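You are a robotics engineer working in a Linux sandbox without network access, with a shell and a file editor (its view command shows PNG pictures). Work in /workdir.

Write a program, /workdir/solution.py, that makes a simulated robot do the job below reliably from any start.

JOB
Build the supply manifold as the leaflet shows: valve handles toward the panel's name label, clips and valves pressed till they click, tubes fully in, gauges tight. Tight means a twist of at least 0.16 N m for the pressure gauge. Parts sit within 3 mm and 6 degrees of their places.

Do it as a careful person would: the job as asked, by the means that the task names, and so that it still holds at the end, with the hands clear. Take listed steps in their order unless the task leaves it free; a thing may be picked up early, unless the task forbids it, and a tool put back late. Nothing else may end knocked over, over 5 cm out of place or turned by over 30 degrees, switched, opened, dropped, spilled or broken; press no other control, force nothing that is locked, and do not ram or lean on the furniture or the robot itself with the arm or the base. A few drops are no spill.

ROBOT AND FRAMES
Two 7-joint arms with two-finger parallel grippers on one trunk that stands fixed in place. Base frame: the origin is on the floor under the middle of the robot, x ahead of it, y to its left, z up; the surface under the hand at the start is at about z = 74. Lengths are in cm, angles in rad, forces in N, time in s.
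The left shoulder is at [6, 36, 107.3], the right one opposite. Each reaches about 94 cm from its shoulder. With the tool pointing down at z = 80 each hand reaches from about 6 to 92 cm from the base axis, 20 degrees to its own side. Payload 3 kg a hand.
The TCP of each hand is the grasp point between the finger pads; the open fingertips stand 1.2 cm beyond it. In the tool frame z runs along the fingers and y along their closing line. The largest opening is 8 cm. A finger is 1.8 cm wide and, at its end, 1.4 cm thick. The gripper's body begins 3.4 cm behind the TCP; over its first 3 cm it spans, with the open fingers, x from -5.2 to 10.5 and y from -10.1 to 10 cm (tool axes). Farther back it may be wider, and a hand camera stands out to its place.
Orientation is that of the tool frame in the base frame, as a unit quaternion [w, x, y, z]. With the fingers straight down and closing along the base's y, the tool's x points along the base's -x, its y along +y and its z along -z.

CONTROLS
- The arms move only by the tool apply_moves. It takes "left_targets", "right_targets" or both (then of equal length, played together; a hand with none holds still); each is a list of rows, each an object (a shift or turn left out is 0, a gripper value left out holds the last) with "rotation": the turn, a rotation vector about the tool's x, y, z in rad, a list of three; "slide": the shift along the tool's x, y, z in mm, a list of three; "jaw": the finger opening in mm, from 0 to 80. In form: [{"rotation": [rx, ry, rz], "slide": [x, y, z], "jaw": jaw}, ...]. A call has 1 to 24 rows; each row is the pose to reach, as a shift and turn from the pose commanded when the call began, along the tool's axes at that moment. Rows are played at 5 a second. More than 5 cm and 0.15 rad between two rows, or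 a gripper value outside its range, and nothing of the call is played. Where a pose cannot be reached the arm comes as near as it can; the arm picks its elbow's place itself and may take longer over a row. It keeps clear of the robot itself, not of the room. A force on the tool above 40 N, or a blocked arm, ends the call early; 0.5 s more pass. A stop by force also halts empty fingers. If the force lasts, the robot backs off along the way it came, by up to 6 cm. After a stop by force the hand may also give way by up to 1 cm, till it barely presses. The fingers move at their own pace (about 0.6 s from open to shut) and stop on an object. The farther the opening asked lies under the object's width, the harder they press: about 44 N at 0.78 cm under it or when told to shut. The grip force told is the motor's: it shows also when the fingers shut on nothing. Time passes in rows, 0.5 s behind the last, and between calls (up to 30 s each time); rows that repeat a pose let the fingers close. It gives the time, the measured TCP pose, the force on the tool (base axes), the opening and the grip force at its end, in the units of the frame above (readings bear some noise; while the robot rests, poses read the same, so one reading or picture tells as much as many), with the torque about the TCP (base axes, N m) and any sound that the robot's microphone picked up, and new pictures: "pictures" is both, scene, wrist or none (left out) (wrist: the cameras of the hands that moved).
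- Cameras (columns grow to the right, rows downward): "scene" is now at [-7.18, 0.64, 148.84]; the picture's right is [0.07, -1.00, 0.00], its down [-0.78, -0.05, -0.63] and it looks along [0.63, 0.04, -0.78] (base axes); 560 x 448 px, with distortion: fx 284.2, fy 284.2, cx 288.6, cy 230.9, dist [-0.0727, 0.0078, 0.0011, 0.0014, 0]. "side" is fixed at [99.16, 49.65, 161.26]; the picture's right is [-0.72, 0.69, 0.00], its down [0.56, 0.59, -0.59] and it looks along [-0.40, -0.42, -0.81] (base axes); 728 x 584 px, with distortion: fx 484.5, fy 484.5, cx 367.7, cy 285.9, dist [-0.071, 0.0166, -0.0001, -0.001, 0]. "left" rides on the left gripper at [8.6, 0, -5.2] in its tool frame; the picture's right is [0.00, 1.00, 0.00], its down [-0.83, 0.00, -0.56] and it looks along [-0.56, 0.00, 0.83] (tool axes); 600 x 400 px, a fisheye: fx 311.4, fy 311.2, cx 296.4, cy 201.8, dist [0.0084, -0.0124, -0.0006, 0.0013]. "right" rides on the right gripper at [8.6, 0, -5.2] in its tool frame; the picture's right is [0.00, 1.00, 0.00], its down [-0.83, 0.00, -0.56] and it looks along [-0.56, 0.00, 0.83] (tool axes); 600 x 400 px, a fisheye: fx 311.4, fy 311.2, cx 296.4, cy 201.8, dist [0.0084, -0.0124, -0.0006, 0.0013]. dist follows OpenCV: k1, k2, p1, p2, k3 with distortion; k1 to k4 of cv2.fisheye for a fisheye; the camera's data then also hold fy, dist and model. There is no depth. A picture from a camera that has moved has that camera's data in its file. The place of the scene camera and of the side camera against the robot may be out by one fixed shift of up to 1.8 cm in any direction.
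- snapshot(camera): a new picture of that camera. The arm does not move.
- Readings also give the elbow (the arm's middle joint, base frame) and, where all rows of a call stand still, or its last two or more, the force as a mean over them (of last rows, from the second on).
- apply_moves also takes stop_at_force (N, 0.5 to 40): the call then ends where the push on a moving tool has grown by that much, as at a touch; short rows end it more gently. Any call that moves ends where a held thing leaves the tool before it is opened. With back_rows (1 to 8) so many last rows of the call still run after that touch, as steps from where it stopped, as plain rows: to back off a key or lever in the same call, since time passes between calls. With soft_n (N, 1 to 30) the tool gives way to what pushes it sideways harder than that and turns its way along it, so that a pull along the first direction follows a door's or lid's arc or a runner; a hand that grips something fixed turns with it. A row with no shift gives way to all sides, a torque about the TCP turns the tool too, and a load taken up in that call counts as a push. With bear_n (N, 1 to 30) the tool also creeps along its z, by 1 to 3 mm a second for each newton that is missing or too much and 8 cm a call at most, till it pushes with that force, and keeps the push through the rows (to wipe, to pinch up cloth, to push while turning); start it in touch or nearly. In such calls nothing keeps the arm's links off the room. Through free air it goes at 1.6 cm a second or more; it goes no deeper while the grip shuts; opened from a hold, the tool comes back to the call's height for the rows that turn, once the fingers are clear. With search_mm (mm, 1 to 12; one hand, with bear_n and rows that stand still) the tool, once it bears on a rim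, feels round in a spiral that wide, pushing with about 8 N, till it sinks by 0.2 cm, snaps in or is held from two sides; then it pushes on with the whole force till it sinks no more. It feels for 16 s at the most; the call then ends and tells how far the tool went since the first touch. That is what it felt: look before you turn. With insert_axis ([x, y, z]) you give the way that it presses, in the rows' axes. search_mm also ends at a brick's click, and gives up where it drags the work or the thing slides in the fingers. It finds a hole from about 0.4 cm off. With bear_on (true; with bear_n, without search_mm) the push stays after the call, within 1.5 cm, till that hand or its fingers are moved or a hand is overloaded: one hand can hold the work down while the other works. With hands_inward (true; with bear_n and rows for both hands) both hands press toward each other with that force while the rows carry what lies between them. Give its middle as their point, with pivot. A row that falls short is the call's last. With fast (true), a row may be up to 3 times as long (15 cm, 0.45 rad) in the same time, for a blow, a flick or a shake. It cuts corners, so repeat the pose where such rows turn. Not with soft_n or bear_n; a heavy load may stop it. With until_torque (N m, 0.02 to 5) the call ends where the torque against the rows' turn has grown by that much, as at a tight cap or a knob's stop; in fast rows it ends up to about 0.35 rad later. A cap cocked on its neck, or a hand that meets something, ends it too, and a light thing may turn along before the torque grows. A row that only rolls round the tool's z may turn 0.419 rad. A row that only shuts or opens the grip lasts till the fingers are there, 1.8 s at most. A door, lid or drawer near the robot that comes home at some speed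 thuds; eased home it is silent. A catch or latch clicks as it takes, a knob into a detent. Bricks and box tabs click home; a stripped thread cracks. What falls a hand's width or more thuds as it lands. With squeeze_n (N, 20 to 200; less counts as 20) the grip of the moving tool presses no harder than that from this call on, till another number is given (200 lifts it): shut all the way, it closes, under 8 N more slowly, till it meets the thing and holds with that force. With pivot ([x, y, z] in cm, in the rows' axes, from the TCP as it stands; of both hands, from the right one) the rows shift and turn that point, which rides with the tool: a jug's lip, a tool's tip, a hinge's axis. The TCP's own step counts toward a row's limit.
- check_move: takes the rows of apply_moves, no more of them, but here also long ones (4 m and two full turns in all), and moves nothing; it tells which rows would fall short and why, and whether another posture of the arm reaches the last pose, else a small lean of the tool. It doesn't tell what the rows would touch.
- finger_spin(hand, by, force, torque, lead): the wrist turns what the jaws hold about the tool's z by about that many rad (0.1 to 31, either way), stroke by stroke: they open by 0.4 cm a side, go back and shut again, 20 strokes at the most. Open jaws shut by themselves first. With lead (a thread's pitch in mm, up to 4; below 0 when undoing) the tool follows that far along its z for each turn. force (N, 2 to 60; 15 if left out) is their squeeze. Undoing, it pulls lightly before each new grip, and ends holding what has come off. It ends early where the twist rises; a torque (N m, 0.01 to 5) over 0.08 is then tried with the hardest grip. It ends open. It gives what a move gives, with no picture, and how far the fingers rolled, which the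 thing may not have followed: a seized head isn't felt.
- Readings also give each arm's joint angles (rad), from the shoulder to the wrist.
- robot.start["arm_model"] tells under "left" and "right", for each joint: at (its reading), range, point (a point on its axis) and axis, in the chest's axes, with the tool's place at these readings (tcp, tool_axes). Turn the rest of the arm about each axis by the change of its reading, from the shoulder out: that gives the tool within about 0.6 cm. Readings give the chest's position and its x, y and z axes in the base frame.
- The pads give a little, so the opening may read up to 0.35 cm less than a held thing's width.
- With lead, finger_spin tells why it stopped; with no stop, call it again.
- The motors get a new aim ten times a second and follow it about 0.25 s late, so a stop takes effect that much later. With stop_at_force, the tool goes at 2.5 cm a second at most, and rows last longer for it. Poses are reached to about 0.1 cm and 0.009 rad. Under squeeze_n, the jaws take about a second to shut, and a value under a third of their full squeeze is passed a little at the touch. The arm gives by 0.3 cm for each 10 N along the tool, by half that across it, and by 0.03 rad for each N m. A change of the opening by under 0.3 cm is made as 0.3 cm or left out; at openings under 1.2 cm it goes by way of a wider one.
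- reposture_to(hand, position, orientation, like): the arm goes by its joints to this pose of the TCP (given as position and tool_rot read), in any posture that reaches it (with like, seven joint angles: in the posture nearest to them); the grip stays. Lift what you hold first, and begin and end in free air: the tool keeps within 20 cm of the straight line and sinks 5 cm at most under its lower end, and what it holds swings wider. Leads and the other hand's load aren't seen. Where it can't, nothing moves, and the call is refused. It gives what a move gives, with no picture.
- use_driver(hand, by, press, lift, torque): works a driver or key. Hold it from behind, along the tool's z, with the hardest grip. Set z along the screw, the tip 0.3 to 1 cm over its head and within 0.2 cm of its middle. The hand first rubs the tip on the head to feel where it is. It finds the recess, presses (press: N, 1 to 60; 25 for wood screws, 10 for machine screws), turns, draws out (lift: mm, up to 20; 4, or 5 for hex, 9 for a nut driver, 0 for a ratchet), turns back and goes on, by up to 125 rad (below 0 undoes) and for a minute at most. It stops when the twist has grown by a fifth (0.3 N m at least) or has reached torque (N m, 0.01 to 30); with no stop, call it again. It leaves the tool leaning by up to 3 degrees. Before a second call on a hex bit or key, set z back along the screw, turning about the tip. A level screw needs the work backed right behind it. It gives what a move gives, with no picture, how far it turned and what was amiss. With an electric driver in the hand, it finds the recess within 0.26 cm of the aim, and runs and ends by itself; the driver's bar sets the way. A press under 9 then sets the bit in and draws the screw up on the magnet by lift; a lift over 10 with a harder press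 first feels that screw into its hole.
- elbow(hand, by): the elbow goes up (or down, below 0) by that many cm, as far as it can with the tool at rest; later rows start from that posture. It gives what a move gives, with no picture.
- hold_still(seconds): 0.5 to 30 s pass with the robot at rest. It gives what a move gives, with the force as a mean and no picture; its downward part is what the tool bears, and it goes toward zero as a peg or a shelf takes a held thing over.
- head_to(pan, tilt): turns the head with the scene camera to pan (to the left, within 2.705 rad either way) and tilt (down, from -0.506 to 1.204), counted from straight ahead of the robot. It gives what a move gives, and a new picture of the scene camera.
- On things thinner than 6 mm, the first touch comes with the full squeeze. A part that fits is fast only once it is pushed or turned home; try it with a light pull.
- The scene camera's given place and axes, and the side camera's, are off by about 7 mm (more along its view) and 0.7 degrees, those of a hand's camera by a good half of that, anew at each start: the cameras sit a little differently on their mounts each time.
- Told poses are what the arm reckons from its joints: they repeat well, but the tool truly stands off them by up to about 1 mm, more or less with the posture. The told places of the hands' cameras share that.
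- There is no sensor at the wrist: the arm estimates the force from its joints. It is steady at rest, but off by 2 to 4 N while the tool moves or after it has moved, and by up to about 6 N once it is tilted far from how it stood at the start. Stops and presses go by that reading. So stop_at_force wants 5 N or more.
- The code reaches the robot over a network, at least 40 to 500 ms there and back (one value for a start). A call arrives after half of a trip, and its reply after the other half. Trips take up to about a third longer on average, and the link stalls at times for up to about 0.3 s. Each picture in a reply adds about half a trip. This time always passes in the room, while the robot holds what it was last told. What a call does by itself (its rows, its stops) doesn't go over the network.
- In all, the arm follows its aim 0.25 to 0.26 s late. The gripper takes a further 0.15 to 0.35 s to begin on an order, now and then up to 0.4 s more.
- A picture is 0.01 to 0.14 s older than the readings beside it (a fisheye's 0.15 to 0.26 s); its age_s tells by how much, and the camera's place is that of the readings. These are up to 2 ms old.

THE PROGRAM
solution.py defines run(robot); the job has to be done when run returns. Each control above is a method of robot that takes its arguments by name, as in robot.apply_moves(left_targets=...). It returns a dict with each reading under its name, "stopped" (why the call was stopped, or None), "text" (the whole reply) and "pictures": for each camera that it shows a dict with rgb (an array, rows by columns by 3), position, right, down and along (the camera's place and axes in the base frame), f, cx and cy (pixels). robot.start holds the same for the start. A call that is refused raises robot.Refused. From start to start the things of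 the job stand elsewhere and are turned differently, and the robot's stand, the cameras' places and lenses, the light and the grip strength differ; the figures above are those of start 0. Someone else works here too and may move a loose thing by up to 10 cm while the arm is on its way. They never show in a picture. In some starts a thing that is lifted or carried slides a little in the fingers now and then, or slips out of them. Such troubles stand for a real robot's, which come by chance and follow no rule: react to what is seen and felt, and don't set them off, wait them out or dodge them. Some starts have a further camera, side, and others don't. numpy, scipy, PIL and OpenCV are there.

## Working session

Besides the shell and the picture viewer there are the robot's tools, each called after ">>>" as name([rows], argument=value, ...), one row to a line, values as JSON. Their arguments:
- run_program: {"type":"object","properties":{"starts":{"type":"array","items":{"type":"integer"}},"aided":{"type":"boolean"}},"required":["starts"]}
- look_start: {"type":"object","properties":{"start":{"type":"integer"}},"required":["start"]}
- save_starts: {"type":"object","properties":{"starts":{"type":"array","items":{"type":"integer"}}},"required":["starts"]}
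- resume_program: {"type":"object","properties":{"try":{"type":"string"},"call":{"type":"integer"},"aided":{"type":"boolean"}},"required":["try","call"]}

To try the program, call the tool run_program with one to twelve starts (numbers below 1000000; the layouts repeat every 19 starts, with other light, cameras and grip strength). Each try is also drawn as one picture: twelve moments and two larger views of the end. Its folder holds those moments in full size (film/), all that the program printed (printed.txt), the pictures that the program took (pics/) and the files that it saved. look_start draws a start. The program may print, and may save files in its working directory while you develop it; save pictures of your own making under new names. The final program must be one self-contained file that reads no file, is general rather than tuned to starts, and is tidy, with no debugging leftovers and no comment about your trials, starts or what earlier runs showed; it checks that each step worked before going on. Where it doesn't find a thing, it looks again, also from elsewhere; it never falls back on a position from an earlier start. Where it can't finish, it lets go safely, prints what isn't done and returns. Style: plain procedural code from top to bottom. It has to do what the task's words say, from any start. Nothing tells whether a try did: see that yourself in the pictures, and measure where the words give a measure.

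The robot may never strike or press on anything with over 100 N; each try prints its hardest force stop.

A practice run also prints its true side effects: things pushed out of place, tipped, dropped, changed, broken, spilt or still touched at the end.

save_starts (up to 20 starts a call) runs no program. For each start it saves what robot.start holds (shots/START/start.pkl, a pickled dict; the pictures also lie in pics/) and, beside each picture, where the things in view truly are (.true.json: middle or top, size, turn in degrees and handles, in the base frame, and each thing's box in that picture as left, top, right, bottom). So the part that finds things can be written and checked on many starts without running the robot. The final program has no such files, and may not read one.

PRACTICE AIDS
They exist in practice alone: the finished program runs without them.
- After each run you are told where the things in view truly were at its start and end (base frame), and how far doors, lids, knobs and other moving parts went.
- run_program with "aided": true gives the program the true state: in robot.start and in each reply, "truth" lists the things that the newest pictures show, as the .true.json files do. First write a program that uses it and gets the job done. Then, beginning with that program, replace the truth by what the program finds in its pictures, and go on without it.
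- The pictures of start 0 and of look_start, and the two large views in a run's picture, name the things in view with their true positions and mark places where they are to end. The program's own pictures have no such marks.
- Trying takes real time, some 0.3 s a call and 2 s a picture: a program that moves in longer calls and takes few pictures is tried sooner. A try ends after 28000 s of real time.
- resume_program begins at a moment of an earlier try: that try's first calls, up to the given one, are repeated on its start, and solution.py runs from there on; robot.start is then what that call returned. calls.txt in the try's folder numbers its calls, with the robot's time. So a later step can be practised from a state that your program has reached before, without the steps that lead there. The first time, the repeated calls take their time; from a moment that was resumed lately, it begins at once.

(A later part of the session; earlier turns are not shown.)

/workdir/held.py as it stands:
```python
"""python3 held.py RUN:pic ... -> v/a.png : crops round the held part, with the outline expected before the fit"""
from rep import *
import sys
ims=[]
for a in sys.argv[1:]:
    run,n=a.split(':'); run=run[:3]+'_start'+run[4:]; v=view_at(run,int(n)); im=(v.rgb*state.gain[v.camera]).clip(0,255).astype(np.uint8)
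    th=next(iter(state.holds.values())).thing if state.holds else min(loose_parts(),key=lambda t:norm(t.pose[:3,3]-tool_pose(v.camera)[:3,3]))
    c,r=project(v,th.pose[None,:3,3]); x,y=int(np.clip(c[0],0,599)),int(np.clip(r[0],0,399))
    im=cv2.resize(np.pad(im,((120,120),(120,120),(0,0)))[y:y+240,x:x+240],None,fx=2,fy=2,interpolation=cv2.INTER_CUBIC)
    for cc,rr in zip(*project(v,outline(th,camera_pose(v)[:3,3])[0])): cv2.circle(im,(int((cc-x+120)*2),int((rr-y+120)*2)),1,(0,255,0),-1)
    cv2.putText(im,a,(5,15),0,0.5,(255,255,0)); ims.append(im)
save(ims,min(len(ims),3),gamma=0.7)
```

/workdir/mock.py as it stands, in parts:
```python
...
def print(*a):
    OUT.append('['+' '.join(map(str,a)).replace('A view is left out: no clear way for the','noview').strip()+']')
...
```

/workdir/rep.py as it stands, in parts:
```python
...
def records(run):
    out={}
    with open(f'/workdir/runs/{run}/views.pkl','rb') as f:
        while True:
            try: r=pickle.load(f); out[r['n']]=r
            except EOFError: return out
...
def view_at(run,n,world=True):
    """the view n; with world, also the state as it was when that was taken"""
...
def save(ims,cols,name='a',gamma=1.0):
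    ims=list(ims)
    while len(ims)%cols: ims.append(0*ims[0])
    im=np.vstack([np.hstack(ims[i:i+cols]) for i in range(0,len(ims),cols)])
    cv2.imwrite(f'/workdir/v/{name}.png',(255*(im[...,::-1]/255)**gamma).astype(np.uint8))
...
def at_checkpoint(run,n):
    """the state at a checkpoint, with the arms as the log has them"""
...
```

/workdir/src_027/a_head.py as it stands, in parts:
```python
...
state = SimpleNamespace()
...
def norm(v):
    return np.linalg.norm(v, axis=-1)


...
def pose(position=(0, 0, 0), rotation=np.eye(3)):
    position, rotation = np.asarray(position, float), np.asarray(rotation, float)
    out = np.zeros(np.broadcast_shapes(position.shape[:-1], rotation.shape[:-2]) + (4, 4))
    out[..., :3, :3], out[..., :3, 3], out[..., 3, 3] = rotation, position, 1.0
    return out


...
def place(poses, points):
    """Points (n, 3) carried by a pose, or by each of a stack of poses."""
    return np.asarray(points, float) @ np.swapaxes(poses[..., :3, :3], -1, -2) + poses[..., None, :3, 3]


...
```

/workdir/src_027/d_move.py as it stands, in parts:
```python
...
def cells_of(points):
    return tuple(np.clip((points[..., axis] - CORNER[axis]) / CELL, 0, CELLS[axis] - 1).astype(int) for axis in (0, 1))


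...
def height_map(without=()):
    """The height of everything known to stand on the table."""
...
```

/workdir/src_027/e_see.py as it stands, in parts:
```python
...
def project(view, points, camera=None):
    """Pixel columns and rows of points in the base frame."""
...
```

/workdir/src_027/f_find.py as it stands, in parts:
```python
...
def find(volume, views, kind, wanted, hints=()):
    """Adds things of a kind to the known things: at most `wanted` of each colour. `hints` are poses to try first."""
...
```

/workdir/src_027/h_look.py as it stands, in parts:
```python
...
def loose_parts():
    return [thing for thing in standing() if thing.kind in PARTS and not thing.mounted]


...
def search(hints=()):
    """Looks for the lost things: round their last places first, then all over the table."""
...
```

```bash
cd /workdir && export OMP_NUM_THREADS=1 OPENBLAS_NUM_THREADS=1 && cat > slidepics.py <<'E'
import sys,re,glob,numpy as np
for r in sorted(sum((glob.glob('/workdir/runs/'+g) for g in sys.argv[1:]),[])):
    pics=[]
    try: L=open(r+'/log.txt').read().split('\n')
    except: continue
    for l in L:
        m=re.search(r'look (\w+) pic (\d+)',l)
        if m: pics.append(int(m[2]))
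        m=re.match(r'fit_held: (\w+) sup (\S+) moved in tool \[(.*?)\] r\[(.*?)\]',l)
        if m:
            d=np.array(m[3].split(),float); a=np.array(m[4].split(),float)
            if np.linalg.norm(d)+3*np.radians(np.linalg.norm(a))>0.55: print(r[-12:-9]+'_'+r[-3:]+':'+str(pics[-1]),m[1],m[2],d,a,l[l.find(' T'):].strip())
E
python3 slidepics.py '021_*' '027_*' | grep 'tube\|gauge\|valve' | cut -c1-100; python3 held.py 027_522:250 027_522:255 027_514:323
```

```text
021_408:281 tube 0.58 [-0.73  0.01  0.08] [  0.9 -23.6   0.1] T[err [-1.7   0.   -0.72] dyaw -96 til
021_411:293 gauge 0.80 [-0.03  0.06  1.47] [ 0.7  0.2 -0. ] T?
021_411:768 tube 0.47 [ 0.1   0.03 -0.91] [-1.4 -4.   0.4] T[err [-0.07 -0.08 -0.95] dyaw -69 tilt 4
021_417:791 valve 0.48 [ 0.15  0.01 -0.15] [  3.  -16.4  -2. ] T?
021_417:800 valve 0.67 [-0.14  0.    0.17] [-2.5 16.5  2.9] T?
027_516:269 gauge 0.32 [0.34 0.07 0.67] [  1.6 -20.8   0.8] T[err [-0.12  0.05 -1.15] dyaw 158 tilt 
027_516:274 gauge 0.40 [-0.69  0.01  1.12] [ 0.3 19.   0.1] T[err [-0.15  0.05 -0.08] dyaw 156 tilt 
027_516:704 valve 0.88 [ 0.27 -0.02  0.12] [-0.3 -4.7 -1.4] T?
027_519:761 valve 0.55 [-0.38 -0.06 -0.23] [-5.4 16.6  1. ] T?
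027_521:371 gauge 0.69 [-0.08  0.08  1.13] [-0.9 -0.5 -0. ] T?
027_522:255 tube 0.32 [-0.86 -0.02  0.27] [ -0.4 -21.8  -0.7] T[err [-2.   -0.   -0.55] dyaw -81 til
027_522:952 valve 0.75 [-0.03 -0.01 -0.04] [  0.8 -10.8   0.1] T?
027_523:681 valve 0.45 [0.13 0.05 0.22] [ -0.3 -16.4   0.9] T?
027_531:961 valve 0.57 [ 0.47 -0.01  0.02] [  0.3 -15.5  -0.2] T?
027_531:971 valve 0.73 [-0.26 -0.    0.21] [-2.2  8.4 -0.5] T?
027_531:974 valve 0.65 [0.12 0.01 0.06] [ -0.6 -12.   -0.2] T?
027_531:978 valve 0.58 [-0.12  0.    0.01] [ 1.   9.8 -0.8] T?
027_531:993 valve 0.60 [-0.08  0.02  0.45] [ -1.1 -21.4   0.3] T?
```

View /workdir/v/a.png

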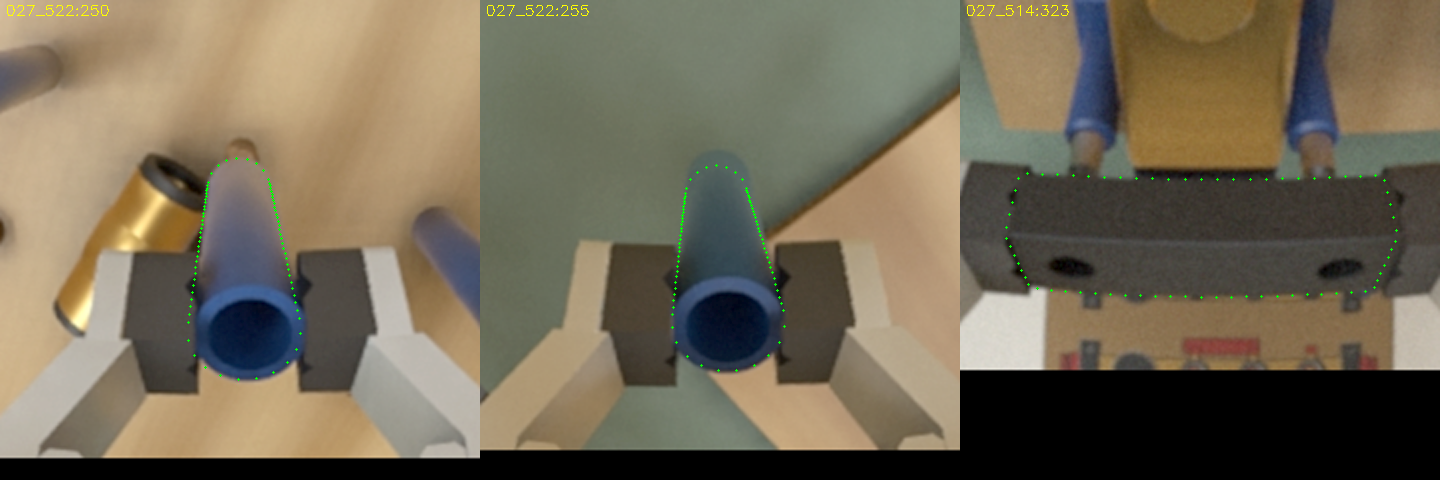

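```bash
cd /workdir && export OMP_NUM_THREADS=1 OPENBLAS_NUM_THREADS=1 && for s in 521 523 528; do echo == $s; grep -v '^  #' runs/027_start$s/log.txt | grep 'checkpoint\|!! adv\|plan_step\|^search\|leave_edge' | tail -26 | head -14| cut -c1-220; grep -h 'left the tool' runs/027_start$s/log.txt | grep '^  #' | tail -1 | cut -c1-200;  sed -n 2,5p runs/027_start$s/log.txt; done
```

```text
== 521
leave_edge: 24 from edge, went [10.8  0.1 -0.1]
!! advance: the left hand did not get to its aim (stopped in row 12 (left hand): the held thing left the tool; the commanded pose is now the measured one)
search: lacking {}
== checkpoint 992
plan_step: 2.1s cost 4.5 tube at [ 48.99 -29.19  75.42] r[ 82.3  -9.4 -11. ] right w1.58 grasp [0.   0.49 0.49] r[100.8 100.8 -41.8] lean 38 way None mounting True goal [ 54.34 -10.92  88.02] r[ 0.  -0.   1.1]
leave_edge: 22 from edge, went [ 9.6 -0.  -0.1]
== checkpoint 1019
plan_step: 1.6s cost inf
search: lacking {}
!! advance: found no tube that can be taken
== checkpoint 1028
plan_step: 1.5s cost inf
search: lacking {}
!! advance: found no tube that can be taken
  #979 1930.5 apply l 15r [ 265.9 -125.2 -134.3] 1.7 j-1  -> p=[72.04, 15.3, 97.02] F=[-1.1, 0.3, 0.2] M=[-0.02, -0.03, -0.22] o=0.0 g=29.8 q=[0.05, 0.56, 0.31, 1.57, -0.18, 1.05, 0.48] ap=37 | heard:
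  #2 2.1 apply r 3r [  0.    0.  -45.6] 0.0 j80.0  -> p=[50.6, -38.78, 107.98] F=[0.5, 0.5, -2.9] M=[0.04, -0.13, -0.03] o=8.0 g=0.0 q=[-0.08, -0.31, 0.02, 2.38, 0.01, 1.07, -0.07] ap=33 | 
  #3 4.8 apply l 10r [254.3 195.6 -19.9] 0.0 j-1  -> p=[36.98, 36.01, 109.96] F=[0.0, -1.8, 0.3] M=[0.11, 0.05, -0.19] o=8.0 g=0.1 q=[0.08, -0.8, -0.07, 2.7, -0.05, 1.24, 0.05] ap=47 | 
  #4 6.4 apply r 5r [136.   28.  -20.1] 0.0 j-1  -> p=[37.01, -35.98, 110.01] F=[0.5, 1.0, -2.0] M=[-0.15, -0.02, 0.06] o=8.0 g=0.1 q=[-0.05, -0.8, 0.04, 2.7, 0.03, 1.24, -0.03] ap=46 | 
  #5 7.5 head_ l  {'pan': 0, 'tilt': 0.9} -> p=[36.98, 36.01, 109.96] F=[-0.2, -1.6, 0.6] M=[0.09, 0.06, -0.19] o=8.0 g=0.0 q=[0.08, -0.8, -0.07, 2.7, -0.05, 1.24, 0.05] ap=46 | 
== 523
== checkpoint 837
plan_step: 4.7s cost 1.0 tube at [50.93 21.93 78.66] r[  0.   -0.1 -21.4] left w1.58 grasp [-0.  -0.   3.4] r[-173.9  -46.6   -0. ] lean 0 way None mounting True goal [54.32  5.68 88.06] r[  0.   -0.1 173.2]
leave_edge: 26 from edge, went [10.8 -0.   0. ]
== checkpoint 863
plan_step: 3.2s cost 1.0 tube at [ 55.49 -18.52  77.74] r[  0.1  -0.1 -48.5] right w1.58 grasp [ 0. -0.  3.] r[-90.  155.9   0. ] lean 0 way None mounting True goal [59.6   5.07 88.02] r[  0.    0.  173.2]
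leave_edge: 20 from edge, went [0. 0. 0.]
== checkpoint 890
plan_step: 1.4s cost inf
search: lacking {}
!! advance: found no tube that can be taken
== checkpoint 903
plan_step: 1.4s cost inf
search: lacking {}
!! advance: found no tube that can be taken
  #715 1454.4 apply r 13r [-243.6  -66.4  -82.8] 0.01 j-1  -> p=[70.0, -11.36, 95.61] F=[0.0, -0.3, 0.2] M=[0.25, -0.09, -0.09] o=0.0 g=31.3 q=[0.4, 0.53, -0.04, 1.62, 0.03, 0.99, -1.14] ap=32 | heard
  #2 2.4 apply r 4r [ -0.2   0.2 -90.7] 0.0 j80.0  -> p=[51.44, -29.8, 108.0] F=[-1.0, -0.1, 1.5] M=[0.14, -0.08, -0.03] o=8.0 g=0.0 q=[0.06, -0.27, 0.07, 2.35, 0.02, 1.07, 0.12] ap=25 | 
  #3 5.0 apply l 9r [223.6 205.2 -20. ] 0.0 j-1  -> p=[37.0, 35.94, 109.97] F=[0.3, -1.4, 0.6] M=[0.21, 0.03, 0.09] o=8.0 g=0.0 q=[0.1, -0.8, -0.08, 2.7, -0.06, 1.24, 0.07] ap=43 | 
  #4 6.9 apply r 5r [144.2 -62.4 -20.5] 0.0 j-1  -> p=[36.98, -36.03, 110.01] F=[-0.3, -0.3, 1.6] M=[0.08, -0.03, -0.02] o=8.0 g=0.2 q=[0.02, -0.8, -0.02, 2.7, -0.01, 1.24, 0.01] ap=47 | 
  #5 8.0 head_ l  {'pan': 0, 'tilt': 0.9} -> p=[36.99, 35.96, 109.97] F=[0.6, -0.1, -0.3] M=[0.06, 0.04, 0.1] o=8.0 g=0.0 q=[0.1, -0.8, -0.08, 2.7, -0.06, 1.25, 0.07] ap=47 | 
== 528
== checkpoint 411
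plan_step: 3.8s cost 9.3 valve at [39.09 33.   76.26] r[ 28.8 -87.5  26. ] left w5.92 grasp [ 0.61  0.35 -0.  ] r[-52.4 -90.7  90.7] lean 28 way ('[-0.13 -0.08  3.06] r[-161.1  -43.2  -43.2]', 1.4) mounting True goal [ 4
leave_edge: 23 from edge, went [14.5 -0.1 -0.1]
== checkpoint 471
plan_step: 9.1s cost 10.0 valve at [68.16 25.5  75.33] r[-69.1 -70.9 -66.5] left w2.60 grasp [ 0.95  0.   -2.8 ] r[-127.3   -0.   127.3] lean 2 way ('[-0.  -0.   2.2] r[-166.3   68.9    0. ]', 3.1) mounting True goal [ 5
leave_edge: 37 from edge, went [0. 0. 0.]
== checkpoint 516
plan_step: 0.7s cost inf
search: lacking {}
!! advance: found no valve that can be taken
== checkpoint 525
plan_step: 0.8s cost inf
search: lacking {}
!! advance: found no valve that can be taken
  #393 873.6 apply r 18r [-135.  -145.4 -210.9] 2.08 j-1  -> p=[62.19, 2.57, 94.42] F=[1.6, 0.5, -0.8] M=[0.09, 0.07, -0.11] o=0.0 g=28.6 q=[0.43, 0.42, 0.15, 1.96, 1.38, 0.48, 0.13] ap=27 | heard: th
  #2 2.4 apply r 3r [  0.1  -0.  -45.8] 0.0 j80.0  -> p=[51.86, -32.81, 108.05] F=[0.5, 1.5, 0.7] M=[-0.14, -0.03, -0.17] o=8.0 g=0.1 q=[-0.0, -0.27, 0.07, 2.34, 0.02, 1.07, 0.05] ap=27 | 
  #3 5.3 apply l 11r [314.3 223.9 -19.3] 0.0 j-1  -> p=[37.05, 36.02, 109.95] F=[-0.2, 0.1, -1.2] M=[-0.04, 0.1, 0.3] o=8.0 g=0.0 q=[0.09, -0.79, -0.08, 2.7, -0.06, 1.24, 0.05] ap=45 | 
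  #4 7.0 apply r 5r [148.8 -32.6 -19.3] 0.0 j-1  -> p=[36.98, -36.06, 109.92] F=[1.7, 0.8, -0.4] M=[0.05, 0.11, -0.07] o=8.0 g=0.1 q=[-0.02, -0.8, 0.01, 2.7, 0.01, 1.24, -0.01] ap=46 | 
  #5 8.1 head_ l  {'pan': 0, 'tilt': 0.9} -> p=[37.03, 36.0, 109.94] F=[-0.2, -0.7, -2.0] M=[0.13, 0.17, 0.31] o=8.0 g=0.0 q=[0.09, -0.8, -0.08, 2.7, -0.06, 1.24, 0.05] ap=46 | 
```

```bash
cd /workdir && python3 -c "
from PIL import Image
ims=[Image.open(f'runs/027_start{s}/film.png').crop((0,600,1280,1000)) for s in (521,523,528)]
o=Image.new('RGB',(1280,1200))
for i,m in enumerate(ims): o.paste(m,(0,400*i))
o.save('v/a.png')"
```

```text
(no output)
```

View /workdir/v/a.png

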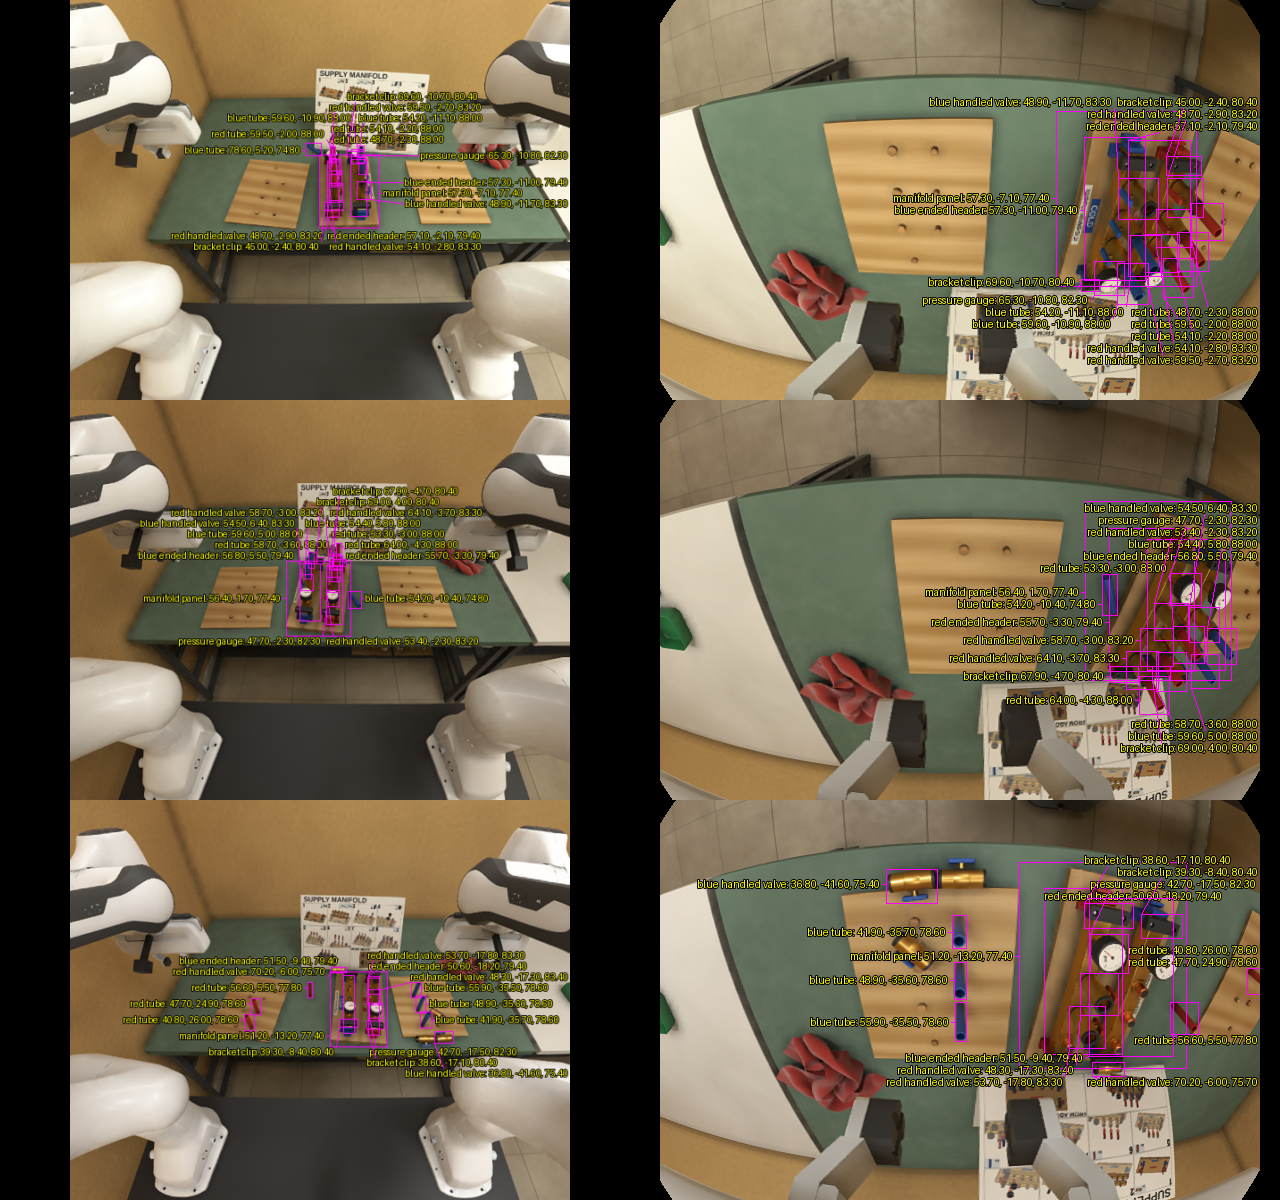

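```bash
cd /workdir && export OMP_NUM_THREADS=1 OPENBLAS_NUM_THREADS=1 && python3 why.py 027_start521 1019 tube; python3 why.py 027_start523 890 tube; python3 why.py 027_start528 516 valve 2>&1 | head -40; for s in 521 523 528; do grep -v '^  #' runs/027_start$s/log.txt | sed -n 2,5p; done
```

```text
tube [78.6   5.28 74.75] yaw -47.5 tilt 90.1 n 5392 finger ok 260 palm ok 0 both 0
tube [ 54.24 -10.39  74.75] yaw -63.4 tilt 89.2 n 5392 finger ok 44 palm ok 228 both 0
valve [ 45.67 -42.07  76.26] yaw 139.5 tilt 92.1 n 1652 finger ok 132 palm ok 215 both 42
   w f p lean yz zx zy | room room4 links strain (left, right)
[[ 5.92  1.    0.3  51.09 -0.04 -0.56  0.54 -1.   -1.    9.77   inf  0.97  0.94  4.62  0.08]
 [ 5.92  1.    0.3  51.09 -0.04 -0.56  0.54 -1.   -1.    9.77   inf  0.97  0.94  4.62  0.08]
 [ 5.92  1.    0.3  51.09 -0.04 -0.56  0.54 -1.   -1.    9.62   inf  0.96  0.93  4.47  0.08]
 [ 5.92  1.    0.3  51.09 -0.04 -0.56  0.54 -1.   -1.    9.62   inf  0.96  0.93  4.47  0.08]
 [ 5.92  1.    0.3  36.11 -0.04 -0.43  0.4  -1.   -1.    6.54   inf  0.77  0.74  7.85  0.1 ]
 [ 5.92  1.    0.3  36.11 -0.04 -0.43  0.4  -1.   -1.    6.54   inf  0.77  0.74  7.85  0.1 ]
 [ 5.92  1.    0.3  36.11 -0.04 -0.43  0.4  -1.   -1.    6.36   inf  0.76  0.74  7.65  0.1 ]
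 [ 5.92  1.    0.3  36.11 -0.04 -0.43  0.4  -1.   -1.    6.36   inf  0.76  0.74  7.65  0.1 ]
 [ 5.92  1.    0.3  21.16 -0.04 -0.27  0.23 -1.   -1.    6.67   inf  0.58  0.56  8.75  0.14]
 [ 5.92  1.    0.3  21.16 -0.04 -0.27  0.23 -1.   -1.    6.67   inf  0.58  0.56  8.75  0.14]
 [ 5.92  1.    0.3  21.16  0.04 -0.27  0.23 -1.   -1.    6.67   inf  0.58  0.56  8.76  0.14]
 [ 5.92  1.    0.3  21.16  0.04 -0.27  0.23 -1.   -1.    6.67   inf  0.58  0.56  8.76  0.14]
 [ 5.92  0.6   0.3  21.16 -0.04 -0.27  0.23 -1.   -1.    6.46   inf  0.58  0.56  8.51  0.14]
 [ 5.92  0.6   0.3  21.16 -0.04 -0.27  0.23 -1.   -1.    6.46   inf  0.58  0.56  8.51  0.14]]
valve [ 36.19 -41.75  75.4 ] yaw -38.9 tilt 91.5 n 1132 finger ok 66 palm ok 270 both 58
   w f p lean yz zx zy | room room4 links strain (left, right)
[[ 4.03  0.3   0.3  16.58  0.03  0.06 -0.28  0.13  0.24  3.64  1.68  0.17 -0.13  3.64   inf]
 [ 2.6   2.    1.   23.21  0.28  0.3  -0.25 -1.    0.1   7.96   inf  0.29  0.22  8.85  1.  ]
 [ 2.6   2.    1.   23.21 -0.28  0.3  -0.25 -1.    0.1   7.96   inf  0.29  0.22  8.85  1.  ]
 [ 3.95  0.6   1.   16.58 -0.03  0.06 -0.28 -1.   -1.    7.42   inf  0.29  0.18  7.11  1.2 ]
 [ 3.95  0.6   1.   13.57  0.03 -0.    0.23 -1.   -1.   10.63   inf  0.26  0.18  9.27  1.05]
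 [ 3.95  0.6   1.   13.57 -0.03 -0.    0.23 -1.   -1.   10.63   inf  0.25  0.18  9.27  1.05]
 [ 4.03  0.3   0.3  16.58 -0.03  0.06 -0.28  0.13  0.18  3.64  1.68  0.28  0.17  3.64  3.7 ]
 [ 4.    0.3   1.   16.58 -0.03  0.06 -0.28 -1.    0.06  7.14   inf  0.29  0.17  7.1   3.7 ]
 [ 2.6   2.    2.   21.14  0.28  0.25  0.26 -1.   -1.   11.96   inf  0.28  0.17 10.21  0.83]
 [ 2.6   2.    2.   21.14 -0.28  0.25  0.26 -1.   -1.   11.96   inf -0.06  0.17 10.22   inf]
 [ 4.03  0.3   1.   13.57  0.03 -0.    0.23 -1.   -1.   10.15   inf  0.25  0.17  7.61  1.1 ]
 [ 4.03  0.3   1.   13.57 -0.03 -0.    0.23 -1.   -1.   10.15   inf  0.25  0.17  7.61  1.1 ]
 [ 4.03  0.3   1.   13.57  0.03 -0.    0.23 -1.   -1.    9.75   inf  0.24  0.16  7.58  1.15]
 [ 4.03  0.3   1.   13.57  0.03 -0.    0.23 -1.   -1.    9.75   inf  0.24  0.16  7.58  1.15]]
valve [ 36.24 -35.09  75.37] yaw -177.8 tilt 89.8 n 1280 finger ok 8 palm ok 102 both 6
   w f p lean yz zx zy | room room4 links strain (left, right)
[[ 2.6   2.    0.3  14.53  0.25  0.25  0.01  0.72  0.76 10.76  0.92 -0.01 -0.1  10.76   inf]
 [ 2.6   2.    0.3  14.53  0.25  0.25  0.01  0.71  0.75 10.52  0.92  0.   -0.09 10.52   inf]
 [ 2.6   1.    0.1   0.5  -0.01 -0.01  0.    0.61  0.65  7.76  0.94  0.09  0.04  7.76   inf]
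 [ 2.6   2.    0.3  14.53 -0.25  0.25  0.01  0.41  0.4  10.52  1.    0.   -0.09 10.52   inf]
 [ 2.6   2.    0.3  14.53 -0.25  0.25  0.01  0.41  0.4  10.76  1.   -0.01 -0.1  10.76   inf]
 [ 2.6   1.    0.1   0.5   0.01 -0.01  0.    0.11  0.11  7.76  1.53  0.09  0.04  7.76   inf]]
   leaflet None [ 77.82 -15.9   74.33] r[ 1.3 29.7 -4.9] 0.00
   panel None [57.35 -7.07 74.17] r[-0.1 -0.   1.1] 0.87
   board None [56.43 20.05 74.05] r[-0.  -0.2 83.2] 0.82
   board None [ 57.02 -42.95  74.01] r[-0.2  0.1 90. ] 0.74
   leaflet None [75.65 -9.86 74.34] r[-0.  29.9  0.1] 0.00
   panel None [56.39  1.68 74.18] r[  0.1  -0.  173.2] 0.88
   board None [ 57.04 -32.98  74.02] r[-0.2  0.2 90.1] 0.79
   board None [56.12 31.11 74.06] r[ 0.1 -0.2 91.7] 0.75
   leaflet None [ 71.53 -10.92  74.32] r[ 0.3 29.8 -1.1] 0.00
   panel None [ 51.12 -13.25  74.13] r[  0.  -0. 175.] 0.89
   board None [ 52.45 -39.61  73.98] r[-0.1  0.1 90.8] 0.75
   board None [51.74 28.2  73.98] r[ 0.  -0.1 80.6] 0.67
```

```bash
cd /workdir && export OMP_NUM_THREADS=1 OPENBLAS_NUM_THREADS=1 && cat > hm.py <<'E'
from rep import *
def draw(t,r=20,sc=2.2):
    h=height_map([t]); c=t.pose[:3,3]
    xs,ys=np.meshgrid(c[0]-np.arange(-r,r,0.1),c[1]-np.arange(-r,r,0.1),indexing='ij'); H=h[cells_of(np.stack([xs,ys],-1))]-74
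    im=cv2.applyColorMap((np.sqrt(np.clip(H/20,0,1))*255).astype(np.uint8),cv2.COLORMAP_VIRIDIS)[...,::-1].copy()
    for p in place(t.pose,t.dense): im[int((c[0]+r-p[0])*10),int((c[1]+r-p[1])*10)]=(255,0,0)
    return im
CASES=[('027_start521',1019,'tube'),('027_start523',890,'tube'),('027_start528',516,'valve')]
def case(run,n,kind):
    at_checkpoint(run,n); state.failed=[]
    s=[s for s in state.steps if not s.part][0]
    return [t for t in loose_parts() if (t.kind,t.colour)==(s.kind,s.colour)][0],s
if __name__=='__main__':
    ims=[]
    for c in CASES:
        t,s=case(*c); print(c,t.pose[:3,3].round(1),t.pose[:3,2].round(2),t.pose[:3,1].round(2),state.front); ims.append(draw(t))
    save(ims,3)
E
python3 hm.py; grep -v '^  #' runs/021_start411/log.txt | grep -B3 -A1 'cost inf' | grep 'checkp\|inf' | head
```

```text
('027_start521', 1019, 'tube') [78.6  5.3 74.7] [-0.74 -0.68 -0.  ] [-0. -0.  1.] 37.0
('027_start523', 890, 'tube') [ 54.2 -10.4  74.7] [-0.89 -0.45  0.01] [ 0.02 -0.    1.  ] 36.0
('027_start528', 516, 'valve') [70.8 -6.1 75.2] [-0.02  1.    0.01] [ 0.9   0.02 -0.43] 31.0
plan_step: 0.5s cost inf
plan_step: 0.4s cost inf
plan_step: 0.4s cost inf
plan_step: 0.5s cost inf
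plan_step: 0.5s cost inf
plan_step: 0.5s cost inf
plan_step: 0.5s cost inf
plan_step: 0.4s cost inf
plan_step: 0.5s cost inf
plan_step: 0.4s cost inf
```

View /workdir/v/a.png

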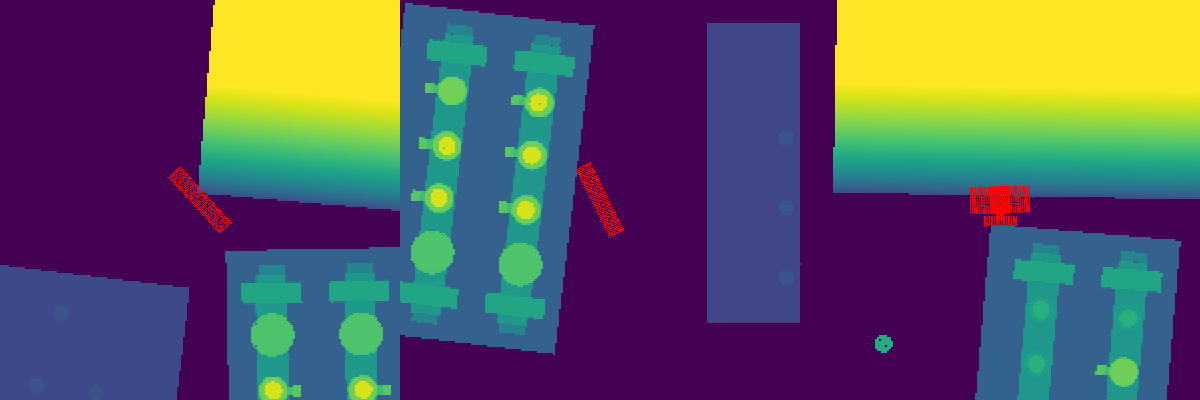

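```bash
cd /workdir && export OMP_NUM_THREADS=1 OPENBLAS_NUM_THREADS=1 && awk '/== checkpoint 516/,/== checkpoint 534/' runs/027_start528/log.txt | grep 'look' | head -8; cat > t46.py <<'E'
from rep import *
run='027_start528'
R=records(run); ns=[n for n in R if 516<n<530][:6]; ims=[]
for n in ns:
    v=view_at(run,n); L=[t for t in state.things if t.kind=='leaflet'][0]
    im=(v.rgb*state.gain[v.camera]).clip(0,255).astype(np.uint8); c,r=project(v,np.array([[70.8,-6.1,75.2]])); x,y=int(c[0]),int(r[0])
    im=cv2.resize(np.pad(im,((80,80),(80,80),(0,0)))[y:y+160,x:x+160],None,fx=3,fy=3,interpolation=cv2.INTER_CUBIC)
    P=place(L.pose,[(0,s,0) for s in np.arange(-21,21.1,0.5)]+[(0,21,h) for h in np.arange(0,10,0.5)])
    for cc,rr in zip(*project(v,P)): cv2.circle(im,(int((cc-x+80)*3),int((rr-y+80)*3)),1,(0,255,0),-1)
    ims.append(im)
save(ims,3,gamma=0.8); print(L.pose)
E
python3 t46.py
```

```text
  #518 look right pic 519
  #520 look right pic 521
  #523 look right pic 524
  #525 look right pic 526
  #527 look right pic 528
  #530 look right pic 531
  #533 look right pic 534
  #535 look right pic 536
[[  0.86743687   0.01939295   0.49716917  71.53275428]
 [ -0.01712709   0.99981175  -0.00911689 -10.91718316]
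 [ -0.49725239  -0.00060674   0.86760573  74.31746691]
 [  0.           0.           0.           1.        ]]
```

View /workdir/v/a.png

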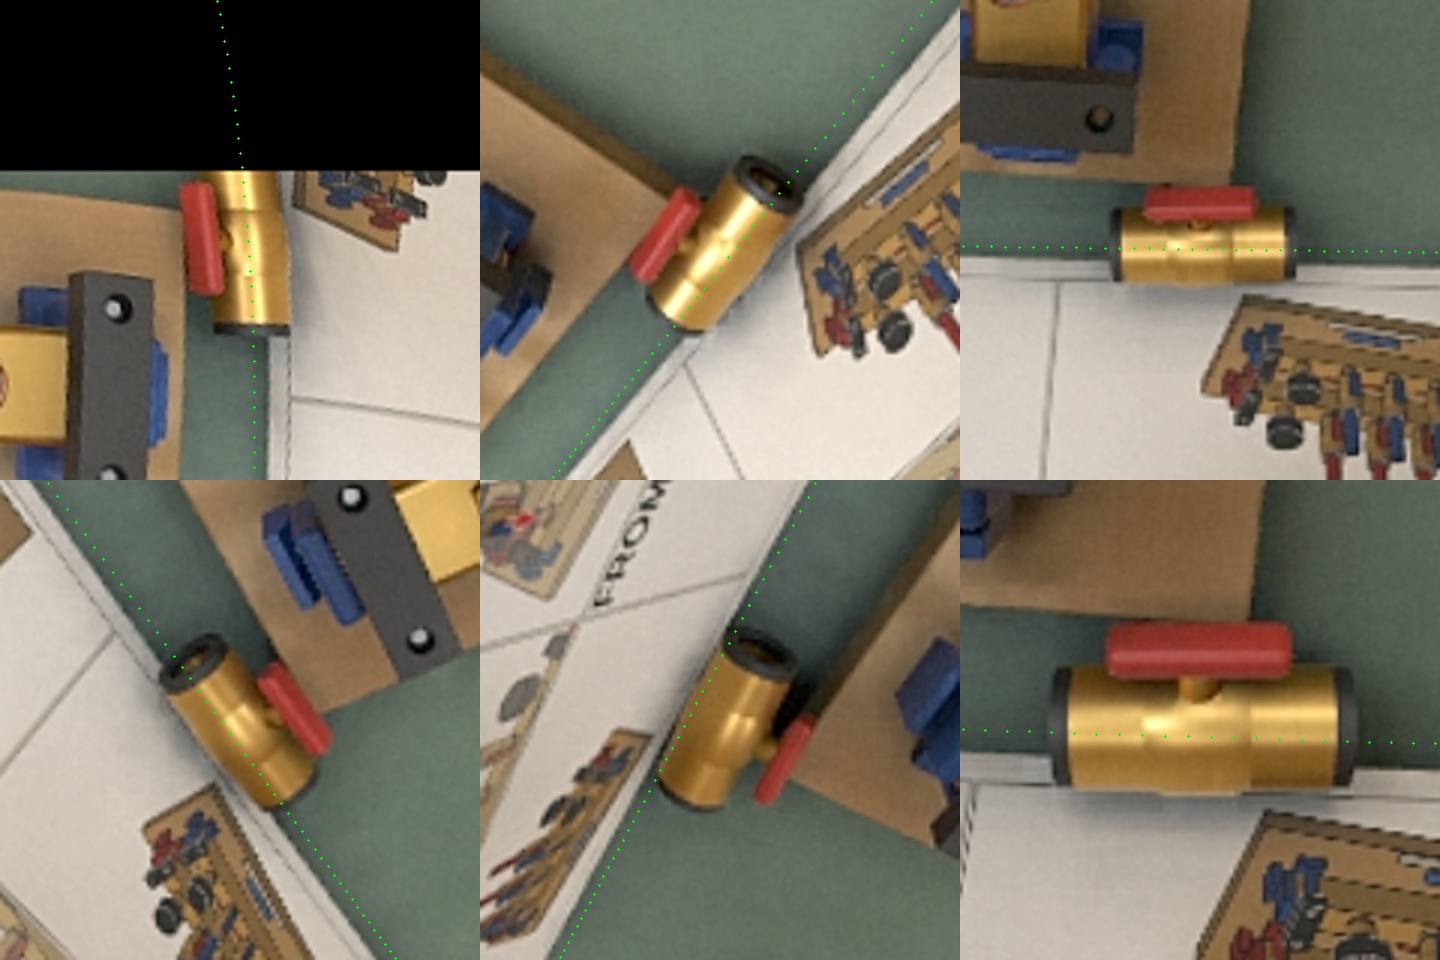

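```bash
cd /workdir && export OMP_NUM_THREADS=1 OPENBLAS_NUM_THREADS=1
cat > spot.py <<'E'
"""python3 spot.py RUN x y z half pics... -> v/a.png crops round a place"""
from rep import *
run=sys.argv[1]; P=np.array([list(map(float,sys.argv[2:5]))]); h=int(sys.argv[5]); ims=[]; R=records(run)
ns=[]
for a in sys.argv[6:]:
    ns+=[n for n in R if int(a.split('-')[0])<=n<=int(a.split('-')[-1])]
for n in ns:
    v=view_at(run,n); im=(v.rgb*state.gain[v.camera]).clip(0,255).astype(np.uint8); c,r=project(v,P); x,y=int(np.clip(c[0],0,599)),int(np.clip(r[0],0,399))
    im=cv2.resize(np.pad(im,((h,h),(h,h),(0,0)))[y:y+2*h,x:x+2*h],(300,300),interpolation=cv2.INTER_CUBIC); cv2.putText(im,str(n),(5,15),0,0.5,(255,255,0)); ims.append(im)
save(ims,min(5,len(ims)),gamma=0.75)
E
python3 spot.py 027_start514 68 -6 80 70 377-386
```

```text
(no output)
```

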